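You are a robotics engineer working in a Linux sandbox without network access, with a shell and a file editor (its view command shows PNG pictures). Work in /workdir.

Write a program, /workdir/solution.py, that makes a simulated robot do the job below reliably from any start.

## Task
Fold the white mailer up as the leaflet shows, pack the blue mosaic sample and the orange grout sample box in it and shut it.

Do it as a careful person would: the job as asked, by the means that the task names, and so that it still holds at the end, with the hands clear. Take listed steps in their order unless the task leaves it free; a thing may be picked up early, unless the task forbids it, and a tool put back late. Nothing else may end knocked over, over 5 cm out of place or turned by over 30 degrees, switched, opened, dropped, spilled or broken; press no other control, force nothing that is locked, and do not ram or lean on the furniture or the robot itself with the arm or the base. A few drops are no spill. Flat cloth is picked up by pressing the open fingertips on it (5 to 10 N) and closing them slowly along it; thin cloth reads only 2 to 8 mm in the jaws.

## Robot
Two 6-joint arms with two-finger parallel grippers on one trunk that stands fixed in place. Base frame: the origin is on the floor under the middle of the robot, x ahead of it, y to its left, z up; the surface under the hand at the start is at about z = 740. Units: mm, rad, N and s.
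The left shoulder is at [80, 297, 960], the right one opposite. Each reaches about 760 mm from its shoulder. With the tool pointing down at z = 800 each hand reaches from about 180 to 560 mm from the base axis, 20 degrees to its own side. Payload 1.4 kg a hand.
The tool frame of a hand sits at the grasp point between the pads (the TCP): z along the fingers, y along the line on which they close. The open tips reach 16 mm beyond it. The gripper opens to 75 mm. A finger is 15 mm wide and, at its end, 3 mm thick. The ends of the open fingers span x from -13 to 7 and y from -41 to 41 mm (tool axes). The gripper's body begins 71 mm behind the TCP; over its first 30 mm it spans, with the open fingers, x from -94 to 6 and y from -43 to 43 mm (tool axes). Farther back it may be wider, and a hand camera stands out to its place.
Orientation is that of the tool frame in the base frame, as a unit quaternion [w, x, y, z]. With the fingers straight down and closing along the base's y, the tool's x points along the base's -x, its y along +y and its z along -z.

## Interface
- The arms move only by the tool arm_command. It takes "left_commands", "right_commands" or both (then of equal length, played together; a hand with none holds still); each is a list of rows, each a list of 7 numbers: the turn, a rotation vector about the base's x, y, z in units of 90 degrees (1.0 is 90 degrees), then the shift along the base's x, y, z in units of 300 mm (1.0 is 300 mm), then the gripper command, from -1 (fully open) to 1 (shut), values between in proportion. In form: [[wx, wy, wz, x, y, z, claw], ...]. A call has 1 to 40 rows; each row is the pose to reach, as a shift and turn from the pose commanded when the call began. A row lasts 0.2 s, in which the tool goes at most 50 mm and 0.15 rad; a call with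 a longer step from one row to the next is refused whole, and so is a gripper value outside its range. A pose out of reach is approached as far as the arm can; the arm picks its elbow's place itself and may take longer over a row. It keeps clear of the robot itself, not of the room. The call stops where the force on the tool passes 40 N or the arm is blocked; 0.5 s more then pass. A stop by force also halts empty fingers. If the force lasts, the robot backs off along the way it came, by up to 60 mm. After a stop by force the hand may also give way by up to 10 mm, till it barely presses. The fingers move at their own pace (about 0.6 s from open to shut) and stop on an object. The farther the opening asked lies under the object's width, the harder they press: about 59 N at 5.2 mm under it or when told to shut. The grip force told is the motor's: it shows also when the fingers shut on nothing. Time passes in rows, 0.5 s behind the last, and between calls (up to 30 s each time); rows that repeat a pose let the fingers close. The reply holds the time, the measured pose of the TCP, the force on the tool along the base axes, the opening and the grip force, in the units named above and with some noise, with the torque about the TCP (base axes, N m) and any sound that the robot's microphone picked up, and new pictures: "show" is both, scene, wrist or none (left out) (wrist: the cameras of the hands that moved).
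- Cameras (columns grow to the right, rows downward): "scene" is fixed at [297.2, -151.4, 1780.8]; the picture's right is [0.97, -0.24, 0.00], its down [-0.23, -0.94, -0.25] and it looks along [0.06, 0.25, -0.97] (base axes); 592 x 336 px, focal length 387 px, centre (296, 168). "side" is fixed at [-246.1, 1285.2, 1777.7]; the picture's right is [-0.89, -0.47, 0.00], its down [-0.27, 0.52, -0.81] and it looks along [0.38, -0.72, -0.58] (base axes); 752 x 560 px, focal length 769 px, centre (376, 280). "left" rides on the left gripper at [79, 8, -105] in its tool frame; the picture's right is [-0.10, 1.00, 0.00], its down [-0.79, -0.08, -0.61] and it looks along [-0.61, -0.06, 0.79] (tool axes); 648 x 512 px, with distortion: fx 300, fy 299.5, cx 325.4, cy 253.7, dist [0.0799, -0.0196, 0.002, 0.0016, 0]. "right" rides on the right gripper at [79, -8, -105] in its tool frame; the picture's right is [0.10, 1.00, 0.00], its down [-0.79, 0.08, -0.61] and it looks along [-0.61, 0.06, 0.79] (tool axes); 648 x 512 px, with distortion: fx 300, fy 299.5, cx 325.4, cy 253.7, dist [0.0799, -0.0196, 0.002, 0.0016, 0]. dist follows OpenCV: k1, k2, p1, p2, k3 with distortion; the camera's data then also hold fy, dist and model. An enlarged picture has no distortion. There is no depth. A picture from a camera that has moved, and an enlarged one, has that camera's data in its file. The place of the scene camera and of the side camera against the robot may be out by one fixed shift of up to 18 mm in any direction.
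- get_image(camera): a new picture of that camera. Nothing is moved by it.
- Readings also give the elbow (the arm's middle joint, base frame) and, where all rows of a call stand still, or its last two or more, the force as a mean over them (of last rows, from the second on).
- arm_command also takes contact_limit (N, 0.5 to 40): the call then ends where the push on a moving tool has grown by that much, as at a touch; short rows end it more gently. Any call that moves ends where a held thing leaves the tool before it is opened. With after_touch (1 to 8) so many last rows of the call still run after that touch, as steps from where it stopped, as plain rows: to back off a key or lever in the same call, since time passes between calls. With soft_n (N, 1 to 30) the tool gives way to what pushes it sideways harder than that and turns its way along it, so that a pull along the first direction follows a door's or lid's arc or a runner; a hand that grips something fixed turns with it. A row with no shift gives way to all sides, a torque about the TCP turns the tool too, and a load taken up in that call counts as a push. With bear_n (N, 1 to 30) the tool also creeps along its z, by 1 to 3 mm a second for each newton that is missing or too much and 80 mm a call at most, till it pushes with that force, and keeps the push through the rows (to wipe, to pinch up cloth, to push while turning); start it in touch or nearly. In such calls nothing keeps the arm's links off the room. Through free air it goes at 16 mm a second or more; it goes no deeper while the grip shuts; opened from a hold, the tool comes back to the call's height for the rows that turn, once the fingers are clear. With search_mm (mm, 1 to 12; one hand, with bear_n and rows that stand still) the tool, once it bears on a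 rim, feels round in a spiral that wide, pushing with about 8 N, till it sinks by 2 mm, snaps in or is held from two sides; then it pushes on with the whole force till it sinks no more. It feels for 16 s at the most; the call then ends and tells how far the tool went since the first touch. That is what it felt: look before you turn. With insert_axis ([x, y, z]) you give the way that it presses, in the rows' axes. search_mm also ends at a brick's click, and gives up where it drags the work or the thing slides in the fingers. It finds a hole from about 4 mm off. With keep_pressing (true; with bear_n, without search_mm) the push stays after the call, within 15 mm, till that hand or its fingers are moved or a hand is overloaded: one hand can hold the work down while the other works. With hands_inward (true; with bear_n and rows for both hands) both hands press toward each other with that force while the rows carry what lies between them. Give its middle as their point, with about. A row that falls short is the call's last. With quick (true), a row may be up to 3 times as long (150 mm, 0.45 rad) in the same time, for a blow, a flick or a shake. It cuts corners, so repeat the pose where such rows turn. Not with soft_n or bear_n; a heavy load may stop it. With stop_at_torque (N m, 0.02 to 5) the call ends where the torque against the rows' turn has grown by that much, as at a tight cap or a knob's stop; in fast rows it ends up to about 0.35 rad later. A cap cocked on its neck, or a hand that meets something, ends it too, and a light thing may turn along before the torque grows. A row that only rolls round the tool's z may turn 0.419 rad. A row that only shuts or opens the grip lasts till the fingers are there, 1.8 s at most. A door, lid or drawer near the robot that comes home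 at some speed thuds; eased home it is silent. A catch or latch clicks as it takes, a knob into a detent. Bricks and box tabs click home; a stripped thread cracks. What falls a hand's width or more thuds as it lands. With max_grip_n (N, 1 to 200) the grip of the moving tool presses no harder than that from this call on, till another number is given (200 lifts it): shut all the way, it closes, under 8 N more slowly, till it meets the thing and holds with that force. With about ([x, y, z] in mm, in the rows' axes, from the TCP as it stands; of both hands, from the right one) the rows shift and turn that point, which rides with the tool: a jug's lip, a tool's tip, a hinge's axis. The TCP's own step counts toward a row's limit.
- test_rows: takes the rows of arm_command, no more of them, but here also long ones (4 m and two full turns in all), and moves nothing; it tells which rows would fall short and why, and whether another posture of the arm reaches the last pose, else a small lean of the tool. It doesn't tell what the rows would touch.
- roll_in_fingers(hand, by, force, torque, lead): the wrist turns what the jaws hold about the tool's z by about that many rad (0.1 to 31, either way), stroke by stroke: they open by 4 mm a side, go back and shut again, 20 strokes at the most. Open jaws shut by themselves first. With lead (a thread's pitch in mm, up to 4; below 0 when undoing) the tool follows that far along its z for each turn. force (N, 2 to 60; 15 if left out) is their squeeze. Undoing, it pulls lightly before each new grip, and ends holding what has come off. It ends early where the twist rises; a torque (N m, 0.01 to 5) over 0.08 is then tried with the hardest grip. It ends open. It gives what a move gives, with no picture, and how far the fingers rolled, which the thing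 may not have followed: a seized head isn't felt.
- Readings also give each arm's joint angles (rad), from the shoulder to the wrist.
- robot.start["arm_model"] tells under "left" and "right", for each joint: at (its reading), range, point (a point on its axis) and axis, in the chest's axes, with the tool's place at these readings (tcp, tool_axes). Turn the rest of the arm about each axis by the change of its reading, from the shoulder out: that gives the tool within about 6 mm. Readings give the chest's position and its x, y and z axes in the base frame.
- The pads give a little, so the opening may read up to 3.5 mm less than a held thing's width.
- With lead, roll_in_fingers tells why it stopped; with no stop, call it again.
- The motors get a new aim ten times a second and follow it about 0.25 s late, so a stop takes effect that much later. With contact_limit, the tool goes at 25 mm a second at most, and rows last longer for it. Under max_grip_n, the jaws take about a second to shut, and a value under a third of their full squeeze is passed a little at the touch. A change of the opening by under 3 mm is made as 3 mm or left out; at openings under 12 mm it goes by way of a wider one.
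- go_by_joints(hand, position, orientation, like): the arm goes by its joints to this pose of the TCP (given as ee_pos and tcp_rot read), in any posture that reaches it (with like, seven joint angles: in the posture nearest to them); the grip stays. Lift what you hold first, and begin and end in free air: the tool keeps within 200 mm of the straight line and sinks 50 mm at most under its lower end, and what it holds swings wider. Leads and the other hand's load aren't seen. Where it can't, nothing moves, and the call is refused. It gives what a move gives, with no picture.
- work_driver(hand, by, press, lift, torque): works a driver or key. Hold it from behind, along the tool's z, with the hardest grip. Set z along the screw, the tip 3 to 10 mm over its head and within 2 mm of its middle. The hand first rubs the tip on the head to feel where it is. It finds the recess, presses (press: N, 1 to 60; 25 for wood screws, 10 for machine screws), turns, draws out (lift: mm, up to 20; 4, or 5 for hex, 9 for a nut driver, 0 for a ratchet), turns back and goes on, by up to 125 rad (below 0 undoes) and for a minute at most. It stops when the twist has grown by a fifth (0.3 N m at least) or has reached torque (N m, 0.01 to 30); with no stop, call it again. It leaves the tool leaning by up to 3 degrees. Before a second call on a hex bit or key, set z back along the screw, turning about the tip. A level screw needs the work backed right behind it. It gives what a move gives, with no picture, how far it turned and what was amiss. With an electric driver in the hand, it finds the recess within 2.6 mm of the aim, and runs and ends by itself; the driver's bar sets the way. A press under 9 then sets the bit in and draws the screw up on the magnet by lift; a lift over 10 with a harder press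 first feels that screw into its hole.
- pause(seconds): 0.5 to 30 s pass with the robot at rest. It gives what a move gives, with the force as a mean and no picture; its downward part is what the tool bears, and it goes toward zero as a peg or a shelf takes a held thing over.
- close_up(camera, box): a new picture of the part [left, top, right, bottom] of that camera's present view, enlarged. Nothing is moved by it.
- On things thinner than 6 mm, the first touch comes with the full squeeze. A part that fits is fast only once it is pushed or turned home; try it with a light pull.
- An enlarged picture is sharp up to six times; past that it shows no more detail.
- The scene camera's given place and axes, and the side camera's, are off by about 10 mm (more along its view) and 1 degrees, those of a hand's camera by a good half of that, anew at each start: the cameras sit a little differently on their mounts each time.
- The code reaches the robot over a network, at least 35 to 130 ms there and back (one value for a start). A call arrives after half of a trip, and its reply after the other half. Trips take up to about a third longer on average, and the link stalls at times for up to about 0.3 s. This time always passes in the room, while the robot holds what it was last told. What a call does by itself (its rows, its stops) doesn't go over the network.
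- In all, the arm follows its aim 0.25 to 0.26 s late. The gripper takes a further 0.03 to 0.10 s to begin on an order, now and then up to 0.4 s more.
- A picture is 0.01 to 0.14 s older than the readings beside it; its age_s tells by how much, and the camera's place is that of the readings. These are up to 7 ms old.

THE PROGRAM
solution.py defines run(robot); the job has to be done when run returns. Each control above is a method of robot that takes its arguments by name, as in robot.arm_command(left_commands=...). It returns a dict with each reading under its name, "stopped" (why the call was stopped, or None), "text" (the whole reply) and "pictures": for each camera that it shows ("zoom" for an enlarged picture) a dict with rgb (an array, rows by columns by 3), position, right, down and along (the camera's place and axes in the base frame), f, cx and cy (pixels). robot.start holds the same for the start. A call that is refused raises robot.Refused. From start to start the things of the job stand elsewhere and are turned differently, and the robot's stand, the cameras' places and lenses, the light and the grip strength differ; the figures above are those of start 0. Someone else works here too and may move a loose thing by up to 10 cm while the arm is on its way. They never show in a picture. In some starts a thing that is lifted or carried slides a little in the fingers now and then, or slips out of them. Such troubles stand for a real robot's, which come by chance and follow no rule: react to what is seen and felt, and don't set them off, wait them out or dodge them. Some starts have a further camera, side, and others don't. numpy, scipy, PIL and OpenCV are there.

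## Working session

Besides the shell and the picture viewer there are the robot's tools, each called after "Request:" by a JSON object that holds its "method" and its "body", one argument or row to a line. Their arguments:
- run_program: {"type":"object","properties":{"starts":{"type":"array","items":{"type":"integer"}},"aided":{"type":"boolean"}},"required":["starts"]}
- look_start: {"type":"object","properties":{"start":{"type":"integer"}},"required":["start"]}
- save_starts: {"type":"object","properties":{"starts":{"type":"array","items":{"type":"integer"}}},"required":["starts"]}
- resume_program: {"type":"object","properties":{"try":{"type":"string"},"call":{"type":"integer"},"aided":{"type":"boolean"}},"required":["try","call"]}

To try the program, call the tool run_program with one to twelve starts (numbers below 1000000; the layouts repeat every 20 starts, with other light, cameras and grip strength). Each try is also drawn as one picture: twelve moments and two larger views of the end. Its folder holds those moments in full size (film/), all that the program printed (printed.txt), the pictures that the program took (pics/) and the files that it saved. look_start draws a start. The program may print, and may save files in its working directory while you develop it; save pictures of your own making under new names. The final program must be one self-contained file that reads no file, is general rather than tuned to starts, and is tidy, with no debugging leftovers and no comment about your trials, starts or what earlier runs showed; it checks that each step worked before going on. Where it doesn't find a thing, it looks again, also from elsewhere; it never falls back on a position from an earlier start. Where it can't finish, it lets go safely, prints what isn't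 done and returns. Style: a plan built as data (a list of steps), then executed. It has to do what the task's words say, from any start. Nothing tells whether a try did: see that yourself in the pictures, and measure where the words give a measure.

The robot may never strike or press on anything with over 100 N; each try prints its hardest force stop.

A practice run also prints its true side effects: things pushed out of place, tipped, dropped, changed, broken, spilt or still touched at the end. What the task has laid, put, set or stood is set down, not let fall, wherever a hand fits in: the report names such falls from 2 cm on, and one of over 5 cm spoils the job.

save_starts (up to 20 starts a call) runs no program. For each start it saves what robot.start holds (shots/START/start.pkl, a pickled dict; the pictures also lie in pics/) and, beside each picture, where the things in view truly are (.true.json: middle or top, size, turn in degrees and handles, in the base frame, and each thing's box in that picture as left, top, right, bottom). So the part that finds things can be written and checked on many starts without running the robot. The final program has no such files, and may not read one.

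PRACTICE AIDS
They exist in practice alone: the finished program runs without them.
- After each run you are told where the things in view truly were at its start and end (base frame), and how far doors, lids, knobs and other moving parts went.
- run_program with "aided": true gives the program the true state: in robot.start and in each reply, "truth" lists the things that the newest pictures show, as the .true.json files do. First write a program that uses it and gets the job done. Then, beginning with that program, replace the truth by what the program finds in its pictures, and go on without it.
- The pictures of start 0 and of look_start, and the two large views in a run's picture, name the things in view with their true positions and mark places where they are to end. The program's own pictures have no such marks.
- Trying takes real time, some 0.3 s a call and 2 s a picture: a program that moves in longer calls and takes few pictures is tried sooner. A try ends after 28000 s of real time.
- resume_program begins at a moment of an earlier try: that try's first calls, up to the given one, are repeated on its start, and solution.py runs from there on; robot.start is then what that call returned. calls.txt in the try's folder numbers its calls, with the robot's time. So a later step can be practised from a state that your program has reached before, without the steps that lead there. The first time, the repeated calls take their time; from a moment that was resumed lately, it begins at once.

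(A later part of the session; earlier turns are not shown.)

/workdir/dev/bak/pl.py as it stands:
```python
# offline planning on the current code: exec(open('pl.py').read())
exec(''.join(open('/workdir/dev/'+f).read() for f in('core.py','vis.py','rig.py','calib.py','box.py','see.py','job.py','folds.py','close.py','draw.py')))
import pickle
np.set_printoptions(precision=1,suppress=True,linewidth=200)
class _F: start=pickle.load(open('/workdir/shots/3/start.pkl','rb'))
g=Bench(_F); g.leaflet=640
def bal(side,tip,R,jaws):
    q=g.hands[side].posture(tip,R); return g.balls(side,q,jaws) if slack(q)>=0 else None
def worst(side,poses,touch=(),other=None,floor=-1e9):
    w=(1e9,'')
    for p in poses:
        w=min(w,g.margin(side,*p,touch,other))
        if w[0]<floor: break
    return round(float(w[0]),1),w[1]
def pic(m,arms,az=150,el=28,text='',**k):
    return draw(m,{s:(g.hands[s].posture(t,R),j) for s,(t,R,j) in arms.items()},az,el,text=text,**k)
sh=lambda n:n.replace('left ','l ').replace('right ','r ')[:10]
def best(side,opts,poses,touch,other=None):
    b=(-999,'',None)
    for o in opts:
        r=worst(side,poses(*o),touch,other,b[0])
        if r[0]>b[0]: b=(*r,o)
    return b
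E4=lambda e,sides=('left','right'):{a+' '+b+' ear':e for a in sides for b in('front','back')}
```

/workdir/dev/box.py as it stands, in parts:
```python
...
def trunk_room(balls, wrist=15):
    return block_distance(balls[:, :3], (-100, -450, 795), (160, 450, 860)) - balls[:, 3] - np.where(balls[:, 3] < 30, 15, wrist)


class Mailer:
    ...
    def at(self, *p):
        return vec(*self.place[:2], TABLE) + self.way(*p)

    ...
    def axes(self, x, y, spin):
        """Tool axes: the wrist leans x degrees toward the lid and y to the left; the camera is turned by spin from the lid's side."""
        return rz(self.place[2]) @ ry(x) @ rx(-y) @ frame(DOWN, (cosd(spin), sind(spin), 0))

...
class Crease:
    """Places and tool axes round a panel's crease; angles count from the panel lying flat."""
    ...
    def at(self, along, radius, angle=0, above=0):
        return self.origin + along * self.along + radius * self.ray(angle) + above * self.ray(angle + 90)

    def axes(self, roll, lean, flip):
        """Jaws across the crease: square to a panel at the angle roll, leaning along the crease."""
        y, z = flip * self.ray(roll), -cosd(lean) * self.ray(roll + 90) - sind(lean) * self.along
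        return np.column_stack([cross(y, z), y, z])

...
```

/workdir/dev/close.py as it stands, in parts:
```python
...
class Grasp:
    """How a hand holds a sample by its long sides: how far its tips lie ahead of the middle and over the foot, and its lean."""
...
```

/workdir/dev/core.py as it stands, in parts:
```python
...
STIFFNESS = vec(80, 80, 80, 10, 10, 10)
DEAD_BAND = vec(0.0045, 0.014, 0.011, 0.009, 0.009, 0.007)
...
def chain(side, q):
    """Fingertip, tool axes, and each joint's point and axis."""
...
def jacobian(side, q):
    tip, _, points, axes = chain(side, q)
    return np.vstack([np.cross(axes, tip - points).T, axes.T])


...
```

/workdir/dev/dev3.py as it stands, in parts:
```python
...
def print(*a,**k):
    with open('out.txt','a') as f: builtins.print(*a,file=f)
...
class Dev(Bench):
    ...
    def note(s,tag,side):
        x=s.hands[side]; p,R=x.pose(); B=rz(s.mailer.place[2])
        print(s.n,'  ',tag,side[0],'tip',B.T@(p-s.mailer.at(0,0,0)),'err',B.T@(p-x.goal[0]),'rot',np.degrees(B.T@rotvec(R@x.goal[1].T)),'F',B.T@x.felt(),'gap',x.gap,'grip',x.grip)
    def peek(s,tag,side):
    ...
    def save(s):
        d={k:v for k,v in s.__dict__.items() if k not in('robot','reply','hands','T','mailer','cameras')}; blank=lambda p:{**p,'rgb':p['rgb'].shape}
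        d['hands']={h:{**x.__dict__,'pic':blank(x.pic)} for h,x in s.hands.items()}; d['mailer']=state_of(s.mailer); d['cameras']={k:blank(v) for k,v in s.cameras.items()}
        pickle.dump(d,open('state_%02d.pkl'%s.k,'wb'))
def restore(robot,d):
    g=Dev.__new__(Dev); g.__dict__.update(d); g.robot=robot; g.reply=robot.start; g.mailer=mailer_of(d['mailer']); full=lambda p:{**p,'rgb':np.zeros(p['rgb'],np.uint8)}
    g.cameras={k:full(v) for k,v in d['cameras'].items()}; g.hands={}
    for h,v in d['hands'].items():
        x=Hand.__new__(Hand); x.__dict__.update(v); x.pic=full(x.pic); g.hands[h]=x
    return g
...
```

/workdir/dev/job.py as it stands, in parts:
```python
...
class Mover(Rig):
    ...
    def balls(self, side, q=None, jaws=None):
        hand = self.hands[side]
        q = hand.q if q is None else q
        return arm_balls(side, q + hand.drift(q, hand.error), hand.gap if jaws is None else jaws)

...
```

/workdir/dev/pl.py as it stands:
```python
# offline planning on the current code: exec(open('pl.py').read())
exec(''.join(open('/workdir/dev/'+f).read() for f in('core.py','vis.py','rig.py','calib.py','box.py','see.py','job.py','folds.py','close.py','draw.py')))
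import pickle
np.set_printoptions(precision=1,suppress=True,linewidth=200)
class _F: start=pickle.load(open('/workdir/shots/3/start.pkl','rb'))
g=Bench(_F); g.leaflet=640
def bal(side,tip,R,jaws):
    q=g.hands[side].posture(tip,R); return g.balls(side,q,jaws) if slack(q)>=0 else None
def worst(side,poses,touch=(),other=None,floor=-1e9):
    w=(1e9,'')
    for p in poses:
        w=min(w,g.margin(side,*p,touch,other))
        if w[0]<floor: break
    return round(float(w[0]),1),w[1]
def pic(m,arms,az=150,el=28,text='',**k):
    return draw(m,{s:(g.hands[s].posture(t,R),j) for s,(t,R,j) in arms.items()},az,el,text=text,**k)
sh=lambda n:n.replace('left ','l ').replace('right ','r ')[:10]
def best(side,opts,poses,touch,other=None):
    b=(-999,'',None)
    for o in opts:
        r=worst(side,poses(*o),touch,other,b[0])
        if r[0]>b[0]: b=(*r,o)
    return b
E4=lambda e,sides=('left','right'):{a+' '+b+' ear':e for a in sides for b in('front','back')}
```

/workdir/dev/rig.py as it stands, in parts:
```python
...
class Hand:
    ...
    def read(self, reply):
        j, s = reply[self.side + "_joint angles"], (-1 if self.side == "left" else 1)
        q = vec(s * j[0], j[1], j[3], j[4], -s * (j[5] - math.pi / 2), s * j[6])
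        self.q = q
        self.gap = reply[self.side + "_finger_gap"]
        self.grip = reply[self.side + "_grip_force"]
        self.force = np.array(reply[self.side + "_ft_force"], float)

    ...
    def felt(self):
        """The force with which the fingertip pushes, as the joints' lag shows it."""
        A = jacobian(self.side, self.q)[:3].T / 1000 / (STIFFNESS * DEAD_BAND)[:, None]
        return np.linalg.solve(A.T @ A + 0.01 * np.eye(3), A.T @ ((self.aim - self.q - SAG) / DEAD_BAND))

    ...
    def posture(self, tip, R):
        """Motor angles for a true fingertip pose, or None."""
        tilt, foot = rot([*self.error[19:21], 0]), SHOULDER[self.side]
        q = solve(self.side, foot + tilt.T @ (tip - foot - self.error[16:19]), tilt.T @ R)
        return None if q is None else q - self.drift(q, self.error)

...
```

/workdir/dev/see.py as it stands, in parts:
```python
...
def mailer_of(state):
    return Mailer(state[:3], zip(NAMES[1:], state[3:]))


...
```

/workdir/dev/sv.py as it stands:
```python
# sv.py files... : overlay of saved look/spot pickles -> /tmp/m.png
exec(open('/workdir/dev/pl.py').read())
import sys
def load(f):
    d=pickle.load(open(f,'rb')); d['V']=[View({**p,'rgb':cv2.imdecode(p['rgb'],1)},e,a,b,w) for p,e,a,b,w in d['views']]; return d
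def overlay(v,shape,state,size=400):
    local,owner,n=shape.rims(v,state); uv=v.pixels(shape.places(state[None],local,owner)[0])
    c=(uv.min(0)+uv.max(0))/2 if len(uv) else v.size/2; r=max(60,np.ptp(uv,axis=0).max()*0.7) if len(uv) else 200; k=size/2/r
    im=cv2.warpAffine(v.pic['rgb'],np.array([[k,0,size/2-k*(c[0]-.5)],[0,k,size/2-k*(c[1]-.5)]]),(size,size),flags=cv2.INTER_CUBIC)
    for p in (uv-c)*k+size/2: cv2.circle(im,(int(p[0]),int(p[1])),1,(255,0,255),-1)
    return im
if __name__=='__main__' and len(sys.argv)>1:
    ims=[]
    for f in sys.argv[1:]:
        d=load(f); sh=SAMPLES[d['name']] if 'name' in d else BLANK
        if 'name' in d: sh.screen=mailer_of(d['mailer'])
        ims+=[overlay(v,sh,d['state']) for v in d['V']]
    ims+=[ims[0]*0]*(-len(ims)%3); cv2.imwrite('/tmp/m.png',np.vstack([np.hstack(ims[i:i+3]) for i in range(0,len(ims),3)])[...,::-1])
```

```bash
cd /workdir/dev; cat see.py
```

```text
# ---------------------------------------------------------------- seeing

NAMES = list(PANELS)


def turns(axis, degrees):
    return Rotation.from_rotvec(np.outer(np.radians(degrees), axis)).as_matrix()


def branch(name):
    """The panels that turn with this one."""
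    return [NAMES.index(name)] + [k for child in NAMES if PANELS[child][0] == name for k in branch(child)]


def slot(name):
    """Where a crease's angle stands in the mailer's state."""
    return NAMES.index(name) + 2


def state_of(mailer):
    return np.r_[mailer.place, [mailer.angles[name] for name in NAMES[1:]]]


def mailer_of(state):
    return Mailer(state[:3], zip(NAMES[1:], state[3:]))


def grid(state, ranges):
    """States round this one; ranges maps an index of the state to (reach, step)."""
    axes = [step * np.arange(-int(reach / step), int(reach / step) + 1) for reach, step in ranges.values()]
    states = np.tile(state, (math.prod(map(len, axes)), 1))
    states[:, list(ranges)] += np.stack(np.meshgrid(*axes), -1).reshape(len(states), -1)
    return states


class View:
    """A picture, where it was taken from (give or take doubt mm), and the balls that hide things in it."""

    def __init__(self, pic, eye, axes, balls, doubt):
        self.pic, self.eye, self.axes, self.doubt, self.cache = pic, eye, axes, doubt, {}
        self.size = vec(*pic["rgb"].shape[1::-1])
        balls = balls[np.linalg.norm(balls[:, :3] - eye, axis=1) > balls[:, 3] + 12]
        self.centres, self.radii = balls[:, :3] - eye, balls[:, 3]

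    def pixels(self, points):
        return project(self.pic, (points - self.eye) @ self.axes)

    def shows(self, points):
        ways = points - self.eye
        far, uv = np.linalg.norm(ways, axis=1)[:, None], self.pixels(points)
        along = ways / far @ self.centres.T
        hidden = (along > 0) & (along < far + self.radii) & ((self.centres ** 2).sum(1) - along ** 2 < self.radii ** 2)
        return ~hidden.any(1) & (ways @ self.axes[:, 2] > 25) & (uv > 5).all(1) & (uv < self.size - 5).all(1)

    def normals(self, points, along, outward):
        uv = self.pixels(points)
        n = (self.pixels(points + along) - uv)[:, ::-1] * [1, -1]
        return n * (np.sign(((self.pixels(points + outward) - uv) * n).sum(1)) / (np.linalg.norm(n, axis=1) + 1e-9))[:, None]

    def slopes(self, tint):
        """The gradient of a mix of the colours' logarithms; shading cancels in it."""
        if tint not in self.cache:
            mix = np.log(cv2.GaussianBlur(self.pic["rgb"].astype(np.float32), (0, 0), 0.8) + 10) @ np.float32(tint)
            self.cache[tint] = cv2.Sobel(mix, -1, 1, 0) / 8, cv2.Sobel(mix, -1, 0, 1) / 8
        return self.cache[tint]

    def steps(self, tint, uv, n):
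        gx, gy = (sample(g, uv) for g in self.slopes(tint))
        return gx * n[..., 0] + gy * n[..., 1] - 1.2 * np.abs(gx * n[..., 1] - gy * n[..., 0])

    def step_maps(self, tint, radius):
        """For 16 directions: how clear a step lies within radius of each pixel, from 0 to 255."""
        if (tint, radius) not in self.cache:
            if radius:
                disc = cv2.getStructuringElement(cv2.MORPH_ELLIPSE, (2 * radius + 1,) * 2)
                maps = [cv2.blur(cv2.dilate(m, disc), (radius | 1,) * 2) for m in self.step_maps(tint, 0)]
            else:
                (gx, gy), ways = self.slopes(tint), [(cosd(a), sind(a)) for a in np.arange(0, 360, 22.5)]
                maps = [np.clip((gx * c + gy * s - np.abs(gx * s - gy * c) - 0.012) * 7000, 0, 255).astype(np.uint8) for c, s in ways]
            self.cache[tint, radius] = np.array(maps)
        return self.cache[tint, radius]

    def support(self, tint, uv, n, radius):
        sector = np.round(np.arctan2(n[..., 1], n[..., 0]) * 8 / math.pi).astype(int) % 16
        u, v = (np.clip(uv[..., i], 0, self.size[i] - 1).astype(int) for i in (0, 1))
        return self.step_maps(tint, int(np.clip(round(radius), 1, 30)))[sector, v, u] / 255


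class Shape:
    """A thing whose rims show as steps of colour. Its state begins with x, y and heading."""
    tint, parts = (1, 0, -1), 1

    def places(self, states, local, owner):
        R, t = self.posed(states)
        points = np.empty((len(states), len(local), 3))
        for k in np.unique(owner):
            points[:, owner == k] = local[owner == k] @ R[:, k].transpose(0, 2, 1) + t[:, k, None]
        return points

    def scores(self, views, state, states, slop, parts=None):
        """How well each of the states, which lie round state, explains the views; slop is in mm."""
        total = np.zeros(len(states))
        for view in views:
            local, owner, n = self.rims(view, state)
            mine = np.flatnonzero(np.isin(owner, range(self.parts) if parts is None else parts))
            stride = len(mine) * len(states) // 1500000 + 1
            local, owner, n = (a[mine[::stride]] for a in (local, owner, n))
            if len(local):
                scale = view.pic["f"] / np.median((self.places(state[None], local, owner)[0] - view.eye) @ view.axes[:, 2])
                uv = view.pixels(self.places(states, local, owner))
                total += stride * (view.support(self.tint, uv, n, scale * math.hypot(slop, 0.6 * view.doubt)) - 0.35).sum(1)
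        return total

    def leverage(self, view, state):
        """The rim points' pixels, normals and parts, and how far they move with each part of the state and a shift of the camera."""
        local, owner, n = self.rims(view, state)
        points = self.places(state + 0.05 * np.vstack([np.zeros(len(state)), np.eye(len(state))]), local, owner)
        uv = view.pixels(np.concatenate([points, points[0] + 0.05 * np.eye(3)[:, None]]))
        return uv[0], n, owner, ((uv[1:] - uv[0]) * n).sum(2).T / 0.05

    @staticmethod
    def information(view, J, weights):
        """What weighted rim points tell of the state, with the camera's own error taken out."""
        H = J.T @ (J * weights[:, None])
        gain = np.linalg.solve(H[-3:, -3:] + np.eye(3) / view.doubt ** 2, H[-3:, :-3]).T
        return H[:-3, :-3] - gain @ H[-3:, :-3], gain

    def refine(self, views, prior, spread, state):
        """Fits the state to the nearest steps."""
        shifts = np.zeros((len(views), 3))
        for reach in (6, 4, 3, 2.5, 2):
            H, g, counts, parts = np.diag(spread ** -2.0), (prior - state) / spread ** 2, np.zeros((2, self.parts)), []
            for view, shift in zip(views, shifts):
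                uv, n, owner, J = self.leverage(view, state)
                s = (J[:, -3:] @ shift)[:, None] + np.arange(-reach, reach + 0.01, 0.5)
                steps = view.steps(self.tint, uv[:, None] + s[..., None] * n[:, None], n[:, None])
                rows, k = np.arange(len(s)), np.argmax(np.minimum(steps, 0.06 + 0.2 * steps) * (1 - 0.4 * np.linspace(-1, 1, s.shape[1]) ** 2), 1)
                inside, k = (k > 0) & (k < s.shape[1] - 1), np.clip(k, 1, s.shape[1] - 2)
                a, b, c = (steps[rows, k + i] for i in (-1, 0, 1))
                miss = s[rows, k] + 0.5 * np.clip(0.5 * (a - c) / np.minimum(a - 2 * b + c, -1e-4), -1, 1)
                found = inside * np.clip((b - 0.012) / 0.02, 0, 1) / (1 + ((miss - J[:, -3:] @ shift) / (0.6 * reach)) ** 4)
                weights = found / 1.5 ** 2
                part, gain = self.information(view, J, weights)
                pull = J.T @ (weights * miss)
                H, g = H + part, g + pull[:-3] - gain @ pull[-3:]
                counts += [np.bincount(owner, w, self.parts) for w in (None, found)]
                parts.append((J, weights, miss))
            change = np.linalg.solve(H, g)
            state = state + change
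            for view, shift, (J, weights, miss) in zip(views, shifts, parts):
                K = J[:, -3:] * weights[:, None]
                shift[:] = np.linalg.solve(K.T @ J[:, -3:] + np.eye(3) / view.doubt ** 2, K.T @ (miss - J[:, :-3] @ change))
        return Fit(state, H, *counts)

    def home_in(self, views, state, reach, turn, parts=None):
        """The best place within reach mm and turn degrees, from coarse to fine."""
        slop = 9
        while slop > 1.5:
            slop = np.clip(reach / 5, 1.5, 8)
            step, best = math.degrees(slop / self.radius), []
            for middle in grid(state, {2: (turn + 8, 16) if turn > 8 else (0, 1)}):
                states = grid(middle, {0: (reach, slop), 1: (reach, slop), 2: (min(turn, 8), min(step, 8))})
                merit = self.scores(views, middle, states, 0.8 * slop, parts) - 4 * ((states - state) ** 2)[:, :2].sum(1) / reach ** 2
                best.append((merit.max(), tuple(states[np.argmax(merit)])))
            state, reach, turn = vec(*max(best)[1]), 1.5 * slop, 1.5 * step
        return state


class Fit:
    """A fitted state, its information, and for each part how many rim points were sought and found."""

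    def __init__(self, state, information, sought, found):
        self.state, self.information, self.sought, self.found = state, information, sought, found
        self.doubt, self.merit = np.sqrt(np.diag(np.linalg.inv(information))), (found - 0.35 * sought).sum()

    def seen(self, parts=slice(None), least=8, share=0.45):
        return self.found[parts].sum() >= max(least, share * self.sought[parts].sum())


def rim_points():
    """Points round each panel on the flat blank: x, y, outward normal, panel, and whether they lie on a crease."""
    rows = []
    for k, (name, (_, _, _, outline)) in enumerate(PANELS.items()):
        creases = [(vec(*p), vec(*way)) for other, (parent, p, way, _) in PANELS.items() if parent and name in (other, parent)]
        for a, b, n in zip(np.array(outline, float), np.roll(outline, -1, 0), BORDERS[name][0]):
            count = int(np.linalg.norm(b - a) / 6)
            bent = any(abs((a - p) @ way) + abs((b - p) @ way) < 0.1 for p, way in creases)
            for x, y in (a + (b - a) * (i + 0.5) / count for i in range(count)):
                notch, tab = x < -126 and abs(y) < 11, abs(y) > 233 and 20 < abs(x) < 47
                if not (notch or tab or name.endswith("top") or name == "floor"):
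                    rows.append((x, y, *n, k, bent))
    slots = product((-42, -34, -26, 26, 34, 42), (1, -1), ((99, -1), (94.6, 1)))
    return np.array(rows + [(x, s * y, 0, s * n, 0, False) for x, s, (y, n) in slots], float)


class Card(Shape):
    """The mailer: white faces against the warmer table and their own brown cut edges."""
    parts, radius = len(NAMES), 170
    rim = rim_points()
    fences = np.array([np.resize(np.column_stack(BORDERS[name]), (7, 3)) for name in NAMES])

    def posed(self, states):
        R, t = [turns(UP, states[:, 2])], [np.column_stack([states[:, :2], np.full(len(states), TABLE)])]
        for name in NAMES[1:]:
            parent, point, way, _ = PANELS[name]
            R0, t0, hinge, angles = R[NAMES.index(parent)], t[NAMES.index(parent)], vec(*point, 1.5), states[:, slot(name)]
            R.append(R0 @ turns(cross(vec(*way, 0), UP), angles if np.ptp(angles) else angles[:1]))
            t.append(t0 + R0 @ hinge - R[-1] @ hinge)
        return np.stack(R, 1), np.stack(t, 1)

    def first_hits(self, R, t, eye, points, own=-1):
        """For rays from the eye through the points: where (1 at the point) each first meets a panel other than its own."""
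        E, Q = np.einsum("pi,pij->pj", eye - t, R)[:, None], (points - t[:, None]) @ R
        share = (1.5 - E[..., 2]) / (Q[..., 2] - E[..., 2] + 1e-9)
        spot = E[..., :2] + share[..., None] * (Q - E)[..., :2]
        within = (spot @ self.fences[..., :2].transpose(0, 2, 1) - self.fences[:, None, :, 2]).max(2) < 0.8
        return np.where(within & (share > 0) & (np.arange(self.parts)[:, None] != own), share, np.inf).min(0)

    def rims(self, view, state):
        """The rim points that should show a step: their places in their panels' frames, their panels, their normals in the picture."""
        (R,), (t,) = self.posed(state[None])
        owner, bent = self.rim[:, 4].astype(int), self.rim[:, 5] > 0
        F, shift = R[owner], t[owner]
        inner = np.einsum("ni,ni->n", view.eye - shift, F[:, :, 2]) > 1.5
        local = np.column_stack([self.rim[:, :2] + 1.5 * self.rim[:, 2:4] * bent[:, None], CARD * inner])
        points, outward = np.einsum("nij,nj->ni", F, local) + shift, np.einsum("nij,nj->ni", F[:, :, :2], self.rim[:, 2:4])
        along, back = np.cross(outward, F[:, :, 2]), view.eye - points
        far, across = np.linalg.norm(back, axis=1), np.cross(along, back)
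        across *= (np.sign((across * outward).sum(1)) / (np.linalg.norm(across, axis=1) + 1e-9))[:, None]
        keep = view.shows(points) & ~(bent & inner) & (np.abs((along * back).sum(1)) < 0.92 * far)
        keep[keep] = self.first_hits(R, t, view.eye, (points - outward)[keep], owner[keep]) > 1 - 1 / far[keep]
        brown = ~bent & ((outward * back).sum(1) > 0.35 * far) | (owner == 0)
        keep[keep] = brown[keep] | np.isinf(self.first_hits(R, t, view.eye, (points + 3 * across)[keep], owner[keep]))
        return local[keep], owner[keep], view.normals(points[keep], along[keep], across[keep])

    def fit(self, views, prior, moved, doubted=()):
        """Seeks the state round the prior: its place by moved mm, the doubted creases widely, the others a little."""
        spread = vec(moved, moved, moved / 3, *[10 if name in doubted else 0.01 if name.endswith(("outer", "top", "inner")) else 2 for name in NAMES[1:]])
        sure = [k for k in range(self.parts) if not any(k in branch(name) for name in doubted)]
        state = self.home_in(views, prior, 2.5 * moved, min(moved * 0.8, 40), sure)
        for share, slop in ((2.5, 3), (0.7, 1.5)):
            for name in sorted({"back", "lid", *doubted}, key=NAMES.index):
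                pair = [slot(n) for n in (name, {"back": "lid", "lid": "flap"}.get(name, name))]
                states = grid(state, {k: (share * spread[k], slop / 2) for k in pair})
                state = states[np.argmax(self.scores(views, state, states, slop, branch(name)) - 1.5 * (((states - prior) / spread) ** 2).sum(1))]
        return self.refine(views, prior, spread, state)

    def sweep(self, views, state, name):
        """The state with that crease at its best angle of all."""
        best = []
        for angle in range(0, 121, 15):
            middle = np.where(np.arange(len(state)) == slot(name), angle, state)
            states = grid(middle, {slot(name): (7.5, 1.5)})
            merit = self.scores(views, middle, states, 2, branch(name))
            best.append((merit.max(), tuple(states[np.argmax(merit)])))
        return vec(*max(best)[1])

    def explain(self, views, prior, moved, doubted):
        """Like fit, but seeks farther for the mailer, or for any panel, that is not where it should be."""
        fit, doubted = self.fit(views, prior, moved, doubted), list(doubted)
        if not fit.seen(least=40, share=0.55):
            other = self.fit(views, prior, 45, doubted)
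            fit = other if other.merit > fit.merit + 15 else fit
        for k, name in enumerate(NAMES):
            if k and (fit.sought[k] >= 8 or name in doubted) and not fit.seen([k], 5, 0.4):
                other = self.fit(views, self.sweep(views, fit.state, name), 3, doubted + [name])
                if other.merit > fit.merit + 6 and other.seen(branch(name)):
                    fit, doubted = other, doubted + [name]
        return fit


BLANK = Card()


class Block(Shape):
    """A sample, known by its outline; its state ends with the height of its foot."""
    radius, screen = 55, None

    def __init__(self, size, tint, grip, weight, across):
        self.size, self.tint, self.grip, self.weight, self.across = vec(*size), tint, grip, weight, across
        rows = []
        for k, i, j in product(range(3), (1, -1), (1, -1)):
            along, a, b = np.roll(np.eye(3), -k, 0) * [[1], [i], [j]]
            for s in np.arange(3.5, size[k] - 3, 4):
                rows.append([(a + b - along + UP) * self.size / 2 + s * along, along, a, b])
        self.rim = np.array(rows)

    def posed(self, states):
        return turns(UP, states[:, 2])[:, None], states[:, None, [0, 1, 3]]

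    def rims(self, view, state):
        points, along, a, b = (self.rim @ rz(state[2]).T).transpose(1, 0, 2)
        points = points + state[[0, 1, 3]]
        facing = [(face * (view.eye - points)).sum(1) > 0 for face in (a, b)]
        keep = (facing[0] != facing[1]) & view.shows(points)
        if self.screen is not None:
            (R,), (t,) = BLANK.posed(state_of(self.screen)[None])
            keep &= BLANK.first_hits(R, t, view.eye, points) > 1
        return self.rim[keep, 0], np.zeros(keep.sum(), int), view.normals(points[keep], along[keep], (a + b)[keep])

    def fit(self, views, prior, reach, turn):
        state = self.home_in(views, prior, reach, turn)
        states = grid(state, {0: (6, 2), 1: (6, 2), 3: (12, 4)})
        state = states[np.argmax(self.scores(views, state, states, 1.5) - ((states[:, 3] - prior[3]) / 6) ** 2)]
        return self.refine(views, np.r_[state[:3], prior[3]], vec(10, 10, 10, 8), state)

    def search(self, views, middle):
        """The best fit within some 200 mm of that point."""
        tiles = grid(vec(*middle[:2], 0, middle[2]), {0: (130, 130), 1: (130, 130)})
        return max((self.fit(views, tile, 72, 82) for tile in tiles), key=lambda fit: fit.merit)


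SAMPLES = {"blue mosaic sample": Block((105, 50, 17), (1, 0, -1), grip=30, weight=2.0, across=35),
           "orange grout sample box": Block((90, 46, 18), (-1, 2, -1), grip=9, weight=0.5, across=-35)}


def cover(side, q, gap, margin):
    """Balls that hide what an arm hides."""
    _, _, P, _ = chain(side, q)
    balls = np.vstack([arm_balls(side, q, gap), beads(P[2], P[1], 42, 8)])
    return balls + np.outer(margin + 0.25 * balls[:, 3], (0, 0, 0, 1))
```

```bash
cd /workdir/runs; ls 075_start3 | head -80 | tr '\n' ' '; echo; awk '/^STEP 11/,/^STEP 12/' 075_start4/out.txt | cut -c1-210 | head -60
```

```text
calls.txt film film.png look_057.pkl look_067.pkl look_090.pkl look_093.pkl look_110.pkl look_121.pkl look_141.pkl look_145.pkl look_164.pkl look_167.pkl look_184.pkl look_200.pkl look_218.pkl look_236.pkl look_247.pkl look_300.pkl look_318.pkl look_336.pkl look_340.pkl look_389.pkl look_407.pkl look_424.pkl look_435.pkl look_449.pkl look_453.pkl look_461.pkl look_477.pkl look_482.pkl look_510.pkl look_514.pkl look_532.pkl look_560.pkl look_567.pkl look_583.pkl look_607.pkl out.txt pics printed.txt solution.py spot_060.pkl spot_063.pkl spot_395.pkl spot_409.pkl spot_422.pkl spot_426.pkl spot_437.pkl spot_447.pkl state_00.pkl state_01.pkl state_02.pkl state_03.pkl state_04.pkl state_05.pkl state_06.pkl state_07.pkl state_08.pkl state_09.pkl state_10.pkl state_11.pkl state_12.pkl state_13.pkl state_14.pkl state_15.pkl state_16.pkl state_17.pkl state_18.pkl state_19.pkl state_20.pkl state_21.pkl state_22.pkl state_23.pkl state_24.pkl state_25.pkl state_26.pkl state_27.pkl state_28.pkl state_29.pkl 
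STEP 11 fold and lock the left side call 255
   choose left 18 ('reach', (-8, -29, 1))
262    T under (array([ 1. , -7.1, -1.2]), 9) LO=2.6 RO=2.3 RT=6.3
279    closed l tip [-5.  94.6 23. ] err [ 3.  -6.9  2. ] rot [-2.  -0.6 -0.1] F [ 2.5  1.4 -6.2] gap 21.2 grip 16.3
280    T closed (array([-0.7, -3.2, -1. ]), 0) LI=86.2 LO=90.5 LT=80.1 RO=0.6 RT=1.2
283    press 0 l tip [ 5.6 96.5 18.5] err [-10.4  -1.7  -8. ] rot [-0.3  2.3  0.2] F [-0.4 -0.1  2.7] gap 16.0 grip 0.3
284    T  (array([-0.7, -3.2, -1. ]), 0) LBE=89.6 LFE=89.6 LI=106.7 LT=69.6
286    press 9 l tip [ 8.  98.6 17.9] err [-8.   1.3  0.4] rot [0.3 1.6 0.1] F [  9.3  -0.8 -16. ] gap 13.0 grip 4.4
287    T  (array([ 0.3, -3.2, -2. ]), 0) 
288    press 14 l tip [ 7.  98.7 15.9] err [-9.   0.2 -1.6] rot [ 0.2  1.8 -0. ] F [  6.3  -0.6 -15.7] gap 12.8 grip 3.8
289    T  (array([ 0.3, -3.2, -2. ]), 0) 
290    press 19 l tip [  7.1 100.3  15.4] err [-8.9  1.6 -2.1] rot [0.3 1.8 0.2] F [  7.4  -1.1 -20.9] gap 12.8 grip 3.8
291    T  (array([ 0.3, -3.2, -2. ]), 0) 
TEXT 292 ['stopped in row 3 (left hand): the force on the tool passed its limit at 45 N (the readings are from after the stop); the commanded pose is now the mea']
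fold and lock the left side: the arm was stopped: stopped in row 3 (left hand): the force on the tool passed its limit at 45 N (the readings are from after the stop); the commanded pose is now the measured one
297 t=402 look 2 330/403 [412.9 227.7  -1. ] err [0.4 1.5 0.3] dbt 1.5 LI=111(106)
TEXT 299 ['stopped in row 5 (left hand): the force on the tool passed its limit at 45 N (the readings are from after the stop); the commanded pose is now the mea']
fold and lock the left side: the arm was stopped: stopped in row 5 (left hand): the force on the tool passed its limit at 45 N (the readings are from after the stop); the commanded pose is now the measured one
304 t=412 look 2 302/409 [417.1 227.3  -1.4] err [0.6 1.1 0.9] dbt 1.5 LI=111(62)
311    press 0 l tip [15.4 99.7 21.6] err [-0.6 -1.4 -4.9] rot [-0.3 -0.5 -0. ] F [-4.1  0.1  3.3] gap 15.2 grip 0.1
312    T  (array([ 9.4, -6. , -2.9]), 0) LBE=93.6 LFE=93.6 LI=98.7 LO=21.4 LT=80.3
314    press 9 l tip [16.4 97.4 18.2] err [ 0.4 -0.9  0.7] rot [ 0.4 -1.6 -0.3] F [  2.5  -0.1 -11.9] gap 3.0 grip 8.6
315    T  (array([10.4, -7. , -2.9]), 0) B=86.6 LBE=90.1 LFE=89.8 LI=102.7 LO=15.3 LT=76.2
316    press 14 l tip [16.2 99.4 17.4] err [ 0.2  2.  -0.1] rot [ 0.5 -1.2 -0.1] F [ -0.2  -0.  -11.7] gap 2.8 grip 7.6
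317    T  (array([10.4, -7. , -2.9]), 0) 
318    press 19 l tip [15.4 99.6 15.9] err [-0.6  0.1 -1.6] rot [ 0.6 -0.7 -0.6] F [ -3.3  -0.  -10.5] gap 2.8 grip 7.7
319    T  (array([ 9.4, -7. , -2.9]), 0) B=88.8 LO=17.8
320    press 18 l tip [14.1 91.6 13.9] err [-1.9 -8.  -1. ] rot [-0.6 -0.2 -1.6] F [ -1.9   0.7 -10.9] gap 15.5 grip 0.0
321    T  (array([ 9.4, -7. , -2.9]), 0) B=85.6 LO=22.5
322    press 23 l tip [11.6 95.8 11.4] err [-4.4  4.2 -3.5] rot [2.1 0.1 0.2] F [ -3.   -0.7 -12.3] gap 16.0 grip 0.2
323    T  (array([ 9.4, -7. , -2.9]), 0) LFE=88.5 LO=20.1
324    press 27 l tip [13.5 96.4 11.7] err [-2.5  0.5 -3.1] rot [ 1.4 -0.1 -0.1] F [ -6.1  -0.3 -10. ] gap 15.8 grip 0.1
325    T  (array([ 9.4, -7. , -2.9]), 0) LO=22.3
326    press 31 l tip [12.5 95.8 10.9] err [-3.5 -0.6 -3.9] rot [ 1.   0.2 -0.3] F [ -5.5  -0.1 -10.9] gap 15.8 grip 0.1
327    T  (array([ 9.4, -7. , -2.9]), 0) 
328    press 2 l tip [14.1 92.  13.8] err [-1.9 -3.8 -2.1] rot [-0.2 -0.  -0.6] F [-2.3  0.3  0.6] gap 15.8 grip 0.1
329    T  (array([10.4, -7. , -2.9]), 0) 
331    press 0 l tip [20.5 97.6 25.3] err [ 4.5  1.2 -1.2] rot [-0.1 -1.2 -0.2] F [-5.4  0.3  4. ] gap 16.0 grip 0.1
332    T  (array([10.4, -6. , -2.9]), 0) LO=25.8
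334    press 9 l tip [ 21.4 100.4  16.3] err [ 5.4  2.6 -1.2] rot [-0.1 -2.  -0.4] F [-0.8 -0.  -8.1] gap 3.0 grip 4.7
335    T  (array([11.4, -7. , -2.9]), 0) B=87.4 LBE=88.4 LO=30.4
336    press 14 l tip [21.6 99.  16. ] err [ 5.6 -1.4 -1.5] rot [ 0.1 -1.7 -0.9] F [-6.4  0.6 -4.4] gap 3.0 grip 3.6
337    T  (array([11.4, -7. , -2.9]), 0) 
338    press 19 l tip [ 20.6 100.   15.5] err [ 4.6  1.  -2. ] rot [ 0.5 -1.4 -0.6] F [ -3.6   0.2 -11. ] gap 3.0 grip 4.4
339    T  (array([11.4, -7. , -2.9]), 0) 
340    press 18 l tip [20.4 94.4 15. ] err [ 4.4 -5.5  0.5] rot [-0.3 -1.1 -0.9] F [-6.2  1.7 -6.1] gap 15.5 grip 0.0
341    T  (array([11.4, -7. , -2.9]), 0) B=84.5
342    press 23 l tip [18.8 97.  14.3] err [ 2.8  2.5 -0.2] rot [ 1.1 -0.9 -0. ] F [ -3.5  -0.  -12.3] gap 16.0 grip 0.0
343    T  (array([11.4, -7. , -2.9]), 0) LO=25.2
344    press 27 l tip [19.4 96.5 14.4] err [ 3.4 -0.5 -0. ] rot [ 0.9 -0.8 -0.2] F [-7.2  0.1 -8.4] gap 16.0 grip 0.1
345    T  (array([11.4, -7. , -2.9]), 0) 
346    press 31 l tip [19.  96.3 13.6] err [ 3.  -0.2 -0.9] rot [ 0.7 -0.8 -0.3] F [-6.7  0.1 -9.7] gap 16.0 grip 0.0
347    T  (array([11.4, -7. , -2.9]), 0) 
348    press 2 l tip [21.1 92.8 15.9] err [ 5.1 -3.5  0.5] rot [-0.6 -1.1 -0.8] F [-4.7  0.7  2.7] gap 16.0 grip 0.1
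349    T  (array([11.4, -7. , -2.9]), 0) 
351    press 0 l tip [18.8 95.1 25.1] err [ 2.8  1.  -1.4] rot [ 0.3 -1.1  0.1] F [-3.1 -0.1  1.2] gap 16.0 grip 0.0
352    T  (array([11.4, -6. , -2.9]), 0) 
354    press 9 l tip [23.8 99.3 22.2] err [7.8 3.  4.7] rot [ 0.4 -2.7 -0. ] F [ 0.8 -0.3 -9.6] gap 2.8 grip 8.1
355    T  (array([13.4, -9. , -3.9]), 0) LBE=85.8 LI=108.2 LO=15.2 LT=73.7
356    press 14 l tip [24.3 99.6 22.3] err [8.3 0.4 4.8] rot [ 0.5 -2.7 -0.3] F [-4.4  0.1 -7.3] gap 2.5 grip 7.7
```

```bash
cd /workdir/runs; for s in 3 19; do echo == $s; awk '/^STEP 11/,/^STEP 13/' 075_start$s/out.txt | cut -c1-180 ; awk '/^STEP 17/,/^STEP 18/' 075_start$s/out.txt | cut -c1-180; done
```

```text
== 3
STEP 11 fold and lock the left side call 247
   choose left 23 ('reach', (-8, -29, 1))
254    T under (array([ 2.7, -8.6, -0.9]), 7) LO=3.4 RO=2.2 RT=3.8
271    closed l tip [-5.4 96.  22.8] err [ 2.6 -5.5  1.8] rot [-2.6 -0.8 -0.1] F [ 1.8  1.9 -4.6] gap 21.0 grip 14.0
272    T closed (array([ 0.4, -2.3, -0.5]), 0) LBE=90.0 LFE=90.1 LI=86.6 LO=90.4 LT=79.9 RO=0.6 RT=1.1
275    press 0 l tip [13.6 99.6 23.7] err [-2.4  0.2 -2.8] rot [-0.   0.7  0. ] F [-0.2 -0.3  1.2] gap 15.0 grip 0.0
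276    T  (array([ 0.4, -2.3, -0.5]), 0) LI=106.4 LT=69.7
278    press 9 l tip [17.2 99.7 22.4] err [1.2 0.1 4.9] rot [-0.1 -0.8 -0.7] F [  5.8   0.1 -12.9] gap 8.6 grip 34.9
279    T  (array([ 1.4, -2.3, -1.5]), 0) LI=102.0 LT=78.3
280    press 14 l tip [18.1 99.8 23.3] err [2.1 0.1 5.8] rot [ 0.  -1.  -0.6] F [  7.9   0.2 -19. ] gap 8.6 grip 34.8
281    T  (array([ 1.4, -2.3, -1.5]), 0) 
282    press 19 l tip [17.1 99.7 21.2] err [ 1.1 -0.   3.7] rot [ 0.  -0.6 -0.4] F [  6.4   0.1 -20.8] gap 8.6 grip 35.5
283    T  (array([ 1.4, -2.3, -1.5]), 0) 
TEXT 284 ['heard: click, click']
284    press 18 l tip [11.  98.7 15.2] err [-5. -1. -5.] rot [-0.3  1.7 -0.5] F [-1.1  0.1 -9.3] gap 15.7 grip 0.0
285    T  (array([ 1.4, -2.3, -1.5]), 0) LI=86.2 LT=93.1
286    press 23 l tip [ 8.3 98.8 14.2] err [-7.7  0.1 -6. ] rot [ 0.3  1.7 -0.2] F [-3.1 -0.3 -7.3] gap 15.8 grip 0.3
287    T  (array([ 1.4, -2.3, -1.5]), 1) 
288    press 2 l tip [ 9.2 97.7 15. ] err [-6.8 -1.1 -6.2] rot [-0.4  2.2  0.1] F [-1.9 -0.2  3. ] gap 15.7 grip 0.1
289    T  (array([ 1.4, -2.3, -1.5]), 0) 
STEP 12 hold the left side call 289
294    holds l tip [-5.  99.6 25. ] err [0. 0. 0.] rot [0. 0. 0.] F [-1.5 -0.6  3.5] gap 8.6 grip 59.2
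295    T holds (array([ 1.6, -2.5, -0.4]), 0) 
STEP 13 turn the right ears to the right hand call 295
STEP 17 fold and lock the right side call 340
   choose right 20 ('samples', (-8, -33, -1))
344    T under (array([-0.4,  2.3,  0. ]), 12) 
361    closed r tip [ -5.2 -90.8  21.6] err [ 2.8 10.7  0.6] rot [ 3.2 -0.4  0.1] F [-1.1 -1.8  2.5] gap 22.1 grip 15.4
362    T closed (array([-1.3,  3.2, -0.2]), 0) RI=84.4 RO=90.4 RT=81.4
TEXT 365 ['heard: click, click']
365    press 0 r tip [ 12.4 -96.7  24.8] err [-3.6  2.3 -1.7] rot [-0.   0.4  0.1] F [-0.2 -0.4  1.7] gap 14.7 grip 0.0
366    T  (array([-0.3,  4.2,  0.8]), 0) RI=98.9
368    press 9 r tip [ 14.8 -97.2  26.7] err [-1.2 -0.2  9.2] rot [-0.7 -0.6 -0. ] F [  3.2   0.8 -10. ] gap 8.8 grip 34.8
369    T  (array([-0.3,  4.2,  0.8]), 0) 
370    press 14 r tip [ 14.2 -96.3  25.8] err [-1.8  0.9  8.3] rot [-0.7 -0.6  0.1] F [  5.4   1.1 -16.9] gap 8.8 grip 35.2
371    T  (array([-0.3,  4.2,  0.8]), 0) 
372    press 19 r tip [ 15.5 -96.6  27.4] err [-0.5 -0.2  9.9] rot [-1.1 -0.9  0. ] F [  5.    0.9 -20.2] gap 8.8 grip 34.2
373    T  (array([-0.3,  4.2,  0.8]), 0) 
374    press 18 r tip [ 11.  -96.8  18.5] err [-5.  -0.3 -7.9] rot [-0.9  0.7  0. ] F [  2.2  -0.2 -14.4] gap 15.8 grip 0.1
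375    T  (array([-0.3,  4.2,  0.8]), 0) RI=85.4 RT=93.9
376    press 23 r tip [ 10.1 -96.8  17.2] err [-5.9  0.  -9.2] rot [-0.7  1.1  0.5] F [  1.9  -0.8 -17.1] gap 15.7 grip 0.2
377    T  (array([-0.3,  4.2,  0.8]), 0) 
378    press 2 r tip [ 10.7 -98.2  16.6] err [ -5.3  -1.4 -10.8] rot [-0.6  1.4 -0.1] F [-0.4 -0.8  1.1] gap 15.8 grip 0.1
379    T  (array([-0.3,  4.2,  0.8]), 0) 
STEP 18 let go of the right side call 379
== 19
STEP 11 fold and lock the left side call 253
   choose left 22 ('front', (-8, -29, 1))
260    T under (array([-1.3, -3.1, -0.5]), 9) RO=2.3 RT=6.1
277    closed l tip [-6.7 94.1 21. ] err [ 1.3 -7.4  0. ] rot [-2.  -0.3 -0.6] F [ 0.7  1.5 -2.3] gap 20.7 grip 11.8
278    T closed (array([ 1.3, -1.9, -0.9]), 0) LBE=90.7 LI=90.8 LO=90.4 LT=77.2 RO=0.4 RT=1.2
281    press 0 l tip [13.8 98.6 24.5] err [-2.2 -1.6 -2. ] rot [-0.3  0.3 -0.1] F [-1.1  0.   1.6] gap 15.0 grip 0.1
282    T  (array([ 1.3, -2.9, -0.9]), 0) LI=109.2 LT=69.4
TEXT 284 ['heard: click, click']
284    press 9 l tip [17.4 98.2 20.9] err [ 1.4 -0.2  3.4] rot [ 0.6 -0.8 -0.1] F [  3.6  -0.2 -10.6] gap 9.7 grip 1.5
285    T  (array([ 1.3, -2.9, -0.9]), 0) B=87.7 LI=97.9 LT=82.5
286    press 14 l tip [ 17.3 100.1  20. ] err [1.3 1.8 2.5] rot [ 0.7 -0.7  0.2] F [  2.4  -0.7 -13.5] gap 9.5 grip 4.8
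287    T  (array([ 1.3, -2.9, -0.9]), 0) LI=94.0 LT=86.4
288    press 19 l tip [ 16.8 100.6  18.2] err [0.8 0.5 0.7] rot [ 0.6 -0.4  0.2] F [  0.2  -0.3 -14.3] gap 9.4 grip 3.9
289    T  (array([ 1.3, -2.9, -0.9]), 0) 
290    press 18 l tip [16.9 96.9 19.1] err [ 0.9 -3.7  1.9] rot [-0.4 -0.2 -0.3] F [-2.5  0.5 -8.3] gap 16.1 grip 0.0
291    T  (array([ 1.3, -2.9, -0.9]), 0) LI=90.4 LT=89.0
292    press 23 l tip [14.6 97.1 16.5] err [-1.4  0.2 -0.7] rot [ 0.8  0.3 -0. ] F [  1.7  -0.2 -15.9] gap 16.2 grip 0.0
293    T  (array([ 1.3, -2.9, -0.9]), 0) 
294    press 2 l tip [15.7 95.5 19.1] err [-0.3 -1.6  0.9] rot [-0.4  0.2 -0.2] F [-1.1  0.1  0.2] gap 16.4 grip 0.0
295    T  (array([ 1.3, -2.9, -0.9]), 0) 
STEP 12 hold the left side call 295
300    holds l tip [-5.6 99.6 24.5] err [0. 0. 0.] rot [0. 0. 0.] F [-0.3 -0.9 -0.1] gap 8.7 grip 51.9
301    T holds (array([ 2.5, -1.5, -0.8]), 0) 
STEP 13 turn the right ears to the right hand call 301
STEP 17 fold and lock the right side call 354
   choose right 14 ('samples', (-2, -33, -1))
359    T under (array([-1.1,  2.5, -0.1]), 13) 
376    closed r tip [  2.9 -92.5  27.4] err [4.9 9.  6.4] rot [ 2.3 -1.  -0.1] F [-0.2 -0.9 -0.1] gap 23.7 grip 16.0
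377    T closed (array([-1. ,  2.4, -0.2]), 0) RBE=90.0 RI=71.0 RO=90.4 RT=90.8
TEXT 379 ['heard: click, click']
380    press 0 r tip [ 15.4 -99.9  26.8] err [-0.6 -1.   0.3] rot [-0.3 -0.  -0.2] F [-0.8 -0.1  1.6] gap 15.0 grip 0.1
381    T  (array([0. , 3.4, 0.8]), 0) RI=98.5 RT=80.7
383    press 9 r tip [ 16.1 -96.5  25.4] err [0.1 2.8 7.9] rot [ 0.1 -0.5  0.3] F [ 2.2  0.2 -8.5] gap 9.5 grip 6.9
384    T  (array([0. , 3.4, 0.8]), 0) 
385    press 14 r tip [ 14.6 -94.1  17.8] err [-1.4  2.4  0.3] rot [-0.5 -0.2  0.3] F [  0.8  -0.4 -11.1] gap 9.4 grip 6.6
386    T  (array([0. , 2.4, 0.8]), 0) 
387    press 19 r tip [ 14.6 -93.   17.7] err [-1.4  1.1  0.2] rot [-0.4  0.1  0.4] F [  1.   -0.4 -15.1] gap 9.4 grip 6.5
388    T  (array([0. , 2.4, 0.8]), 0) RI=95.4 RT=85.0
389    press 18 r tip [ 14.1 -92.1  16.1] err [-1.9  0.8 -0.5] rot [0.2 0.4 0.4] F [  0.   -1.1 -11.3] gap 16.2 grip 0.1
390    T  (array([0. , 2.4, 0.8]), 0) RI=89.0 RT=90.4
391    press 23 r tip [ 11.9 -90.1  14.5] err [-4.1  2.  -2.2] rot [0.1 0.7 0.7] F [ -0.7  -1.5 -14.5] gap 16.2 grip 0.0
392    T  (array([0. , 2.4, 0.8]), 0) 
393    press 2 r tip [ 15.  -95.   17.6] err [-1.  -4.9 -0. ] rot [-0.4  0.4 -0.3] F [-1.3 -0.1  0.1] gap 16.4 grip 0.0
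394    T  (array([0. , 2.4, 0.8]), 0) 
STEP 18 let go of the right side call 394
```

```bash
cd /workdir/dev; python3 - <<'E'
import re
s=open('pl.py').read()
s=s.replace("'job.py','folds.py'","'job.py','eyes.py','folds.py'")
open('pl.py','w').write(s)
s=open('dev3.py').read()
s=s.replace("d['hands']={h:{**x.__dict__,'pic':blank(x.pic)}","d['load']=s.load and (s.load[0],vars(s.load[1]))\n        d['hands']={h:{**x.__dict__,'pic':blank(x.pic)}")
s=s.replace("    g.cameras={k:full(v)","    if g.load: x=Grasp(0); vars(x).update(g.load[1]); g.load=g.load[0],x\n    g.cameras={k:full(v)")
s=s.replace("'F',B.T@x.felt(),","'F',B.T@x.felt(),'rd',B.T@x.force,")
open('dev3.py','w').write(s)
E
cat > /tmp/a.py <<'E'
exec(open('/workdir/dev/pl.py').read())
for st in (3,4,19):
    d=pickle.load(open('/workdir/runs/075_start%d/state_11.pkl'%st,'rb'))
    m=mailer_of(d['mailer']); h=g.hands['left']; h.error=d['hands']['left']['error']
    c=Crease(m,'left outer')
    for lean,x,z in ((-29,-8,21),(-47,16,17),(-47,7,14),(-40,16,17)):
        R=c.axes(0,lean,1); tip=c.at(x,-3,0,z); q=h.posture(tip,R); J=jacobian('left',q); J=J.copy(); J[:3]/=1000
        A=np.linalg.inv(J.T)
        P=chain('left',q)[2]
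        print(st,m.place,lean,np.round(q,2).tolist(),'fric F',np.abs(A[:3]*STIFFNESS*DEAD_BAND).sum(1),'wrist',P[3],'elbow',P[2],'trunk',trunk_room(g.balls('left',q,10)).min().round(1))
E
python3 /tmp/a.py; grep -n "^29[0-9]" ../runs/075_start4/calls.txt | cut -c1-200; cat ../runs/075_start4/printed.txt | head
```

```text
3 [402.3 226.6  -1.4] -29 [0.07, 0.32, 2.43, -0.13, -0.05, 0.13] fric F [7.1 2.2 5.4] wrist [ 311.   318.3 1006.9] elbow [ 162.7  307.5 1210.6] trunk 58.7
3 [402.3 226.6  -1.4] -47 [0.09, 0.4, 2.65, -0.75, -0.09, 0.12] fric F [6.1 2.4 6.6] wrist [263.1 317.6 964.8] elbow [ 181.7  310.5 1203.4] trunk 66.0
3 [402.3 226.6  -1.4] -47 [0.09, 0.4, 2.69, -0.78, -0.09, 0.12] fric F [5.9 2.4 6.9] wrist [254.1 317.8 961.8] elbow [ 181.8  311.1 1203.4] trunk 57.3
3 [402.3 226.6  -1.4] -40 [0.08, 0.37, 2.54, -0.48, -0.07, 0.12] fric F [6.6 2.2 5.9] wrist [289.6 317.7 982.2] elbow [ 174.4  308.8 1206.4] trunk 70.5
4 [404.7 226.6  -0.5] -29 [0.1, 0.33, 2.42, -0.11, -0.11, 0.04] fric F [7.1 2.4 5.3] wrist [ 313.4  326.  1005.5] elbow [ 165.8  310.9 1209.5] trunk 60.0
4 [404.7 226.6  -0.5] -47 [0.12, 0.41, 2.64, -0.73, -0.15, 0.03] fric F [6.1 2.5 6.5] wrist [265.5 323.8 963.2] elbow [ 184.8  314.5 1202. ] trunk 67.4
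4 [404.7 226.6  -0.5] -47 [0.12, 0.41, 2.68, -0.77, -0.15, 0.03] fric F [5.9 2.6 6.8] wrist [256.5 323.7 960.2] elbow [ 184.8  315.  1201.9] trunk 58.8
4 [404.7 226.6  -0.5] -40 [0.11, 0.38, 2.53, -0.46, -0.13, 0.03] fric F [6.6 2.5 5.8] wrist [292.  324.8 980.7] elbow [ 177.5  312.5 1205.1] trunk 71.8
19 [401.  223.7  -0.9] -29 [0.1, 0.33, 2.42, -0.14, -0.1, 0.07] fric F [7.1 2.4 5.3] wrist [ 314.4  325.1 1005.8] elbow [ 166.2  310.5 1209.4] trunk 56.7
19 [401.  223.7  -0.9] -47 [0.11, 0.42, 2.64, -0.76, -0.13, 0.06] fric F [6.1 2.5 6.5] wrist [266.6 322.9 962.7] elbow [ 185.9  313.9 1201.5] trunk 63.9
19 [401.  223.7  -0.9] -47 [0.11, 0.42, 2.68, -0.8, -0.13, 0.07] fric F [5.9 2.5 6.8] wrist [257.6 322.7 959.7] elbow [ 186.   314.5 1201.4] trunk 55.3
19 [401.  223.7  -0.9] -40 [0.1, 0.38, 2.52, -0.49, -0.12, 0.07] fric F [6.6 2.4 5.8] wrist [293.1 323.9 980.6] elbow [ 178.2  312.1 1204.8] trunk 68.2
290:290 394.8 s arm_command
291:291 394.9 s close_up
292:292 396.2 s arm_command
293:293 397.4 s arm_command
294:294 398.8 s arm_command
295:295 402.1 s arm_command
296:296 402.1 s close_up
297:297 402.2 s close_up
298:298 405.2 s arm_command
299:299 406.8 s arm_command
```

```bash
cd /workdir/dev; python3 sv.py ../runs/075_start4/look_297.pkl ../runs/075_start4/look_304.pkl; python3 - <<'E'
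import pickle
for n in (297,304):
    d=pickle.load(open('/workdir/runs/075_start4/look_%d.pkl'%n,'rb')); print({k:round(v) for k,v in d['true'][1].items()})
E
```

```text
{'right front ear': 1, 'front': 86, 'right outer': 1, 'right top': 1, 'right inner': 1, 'right back ear': -10, 'back': 85, 'right wing': 1, 'lid': 0, 'left front ear': 90, 'left inner': 106, 'left top': 70}
{'right front ear': 1, 'front': 85, 'right outer': 1, 'right top': 1, 'right inner': 1, 'right back ear': -10, 'back': 85, 'right wing': 1, 'lid': 0, 'left front ear': 90, 'left inner': 62, 'left back ear': 90}
```

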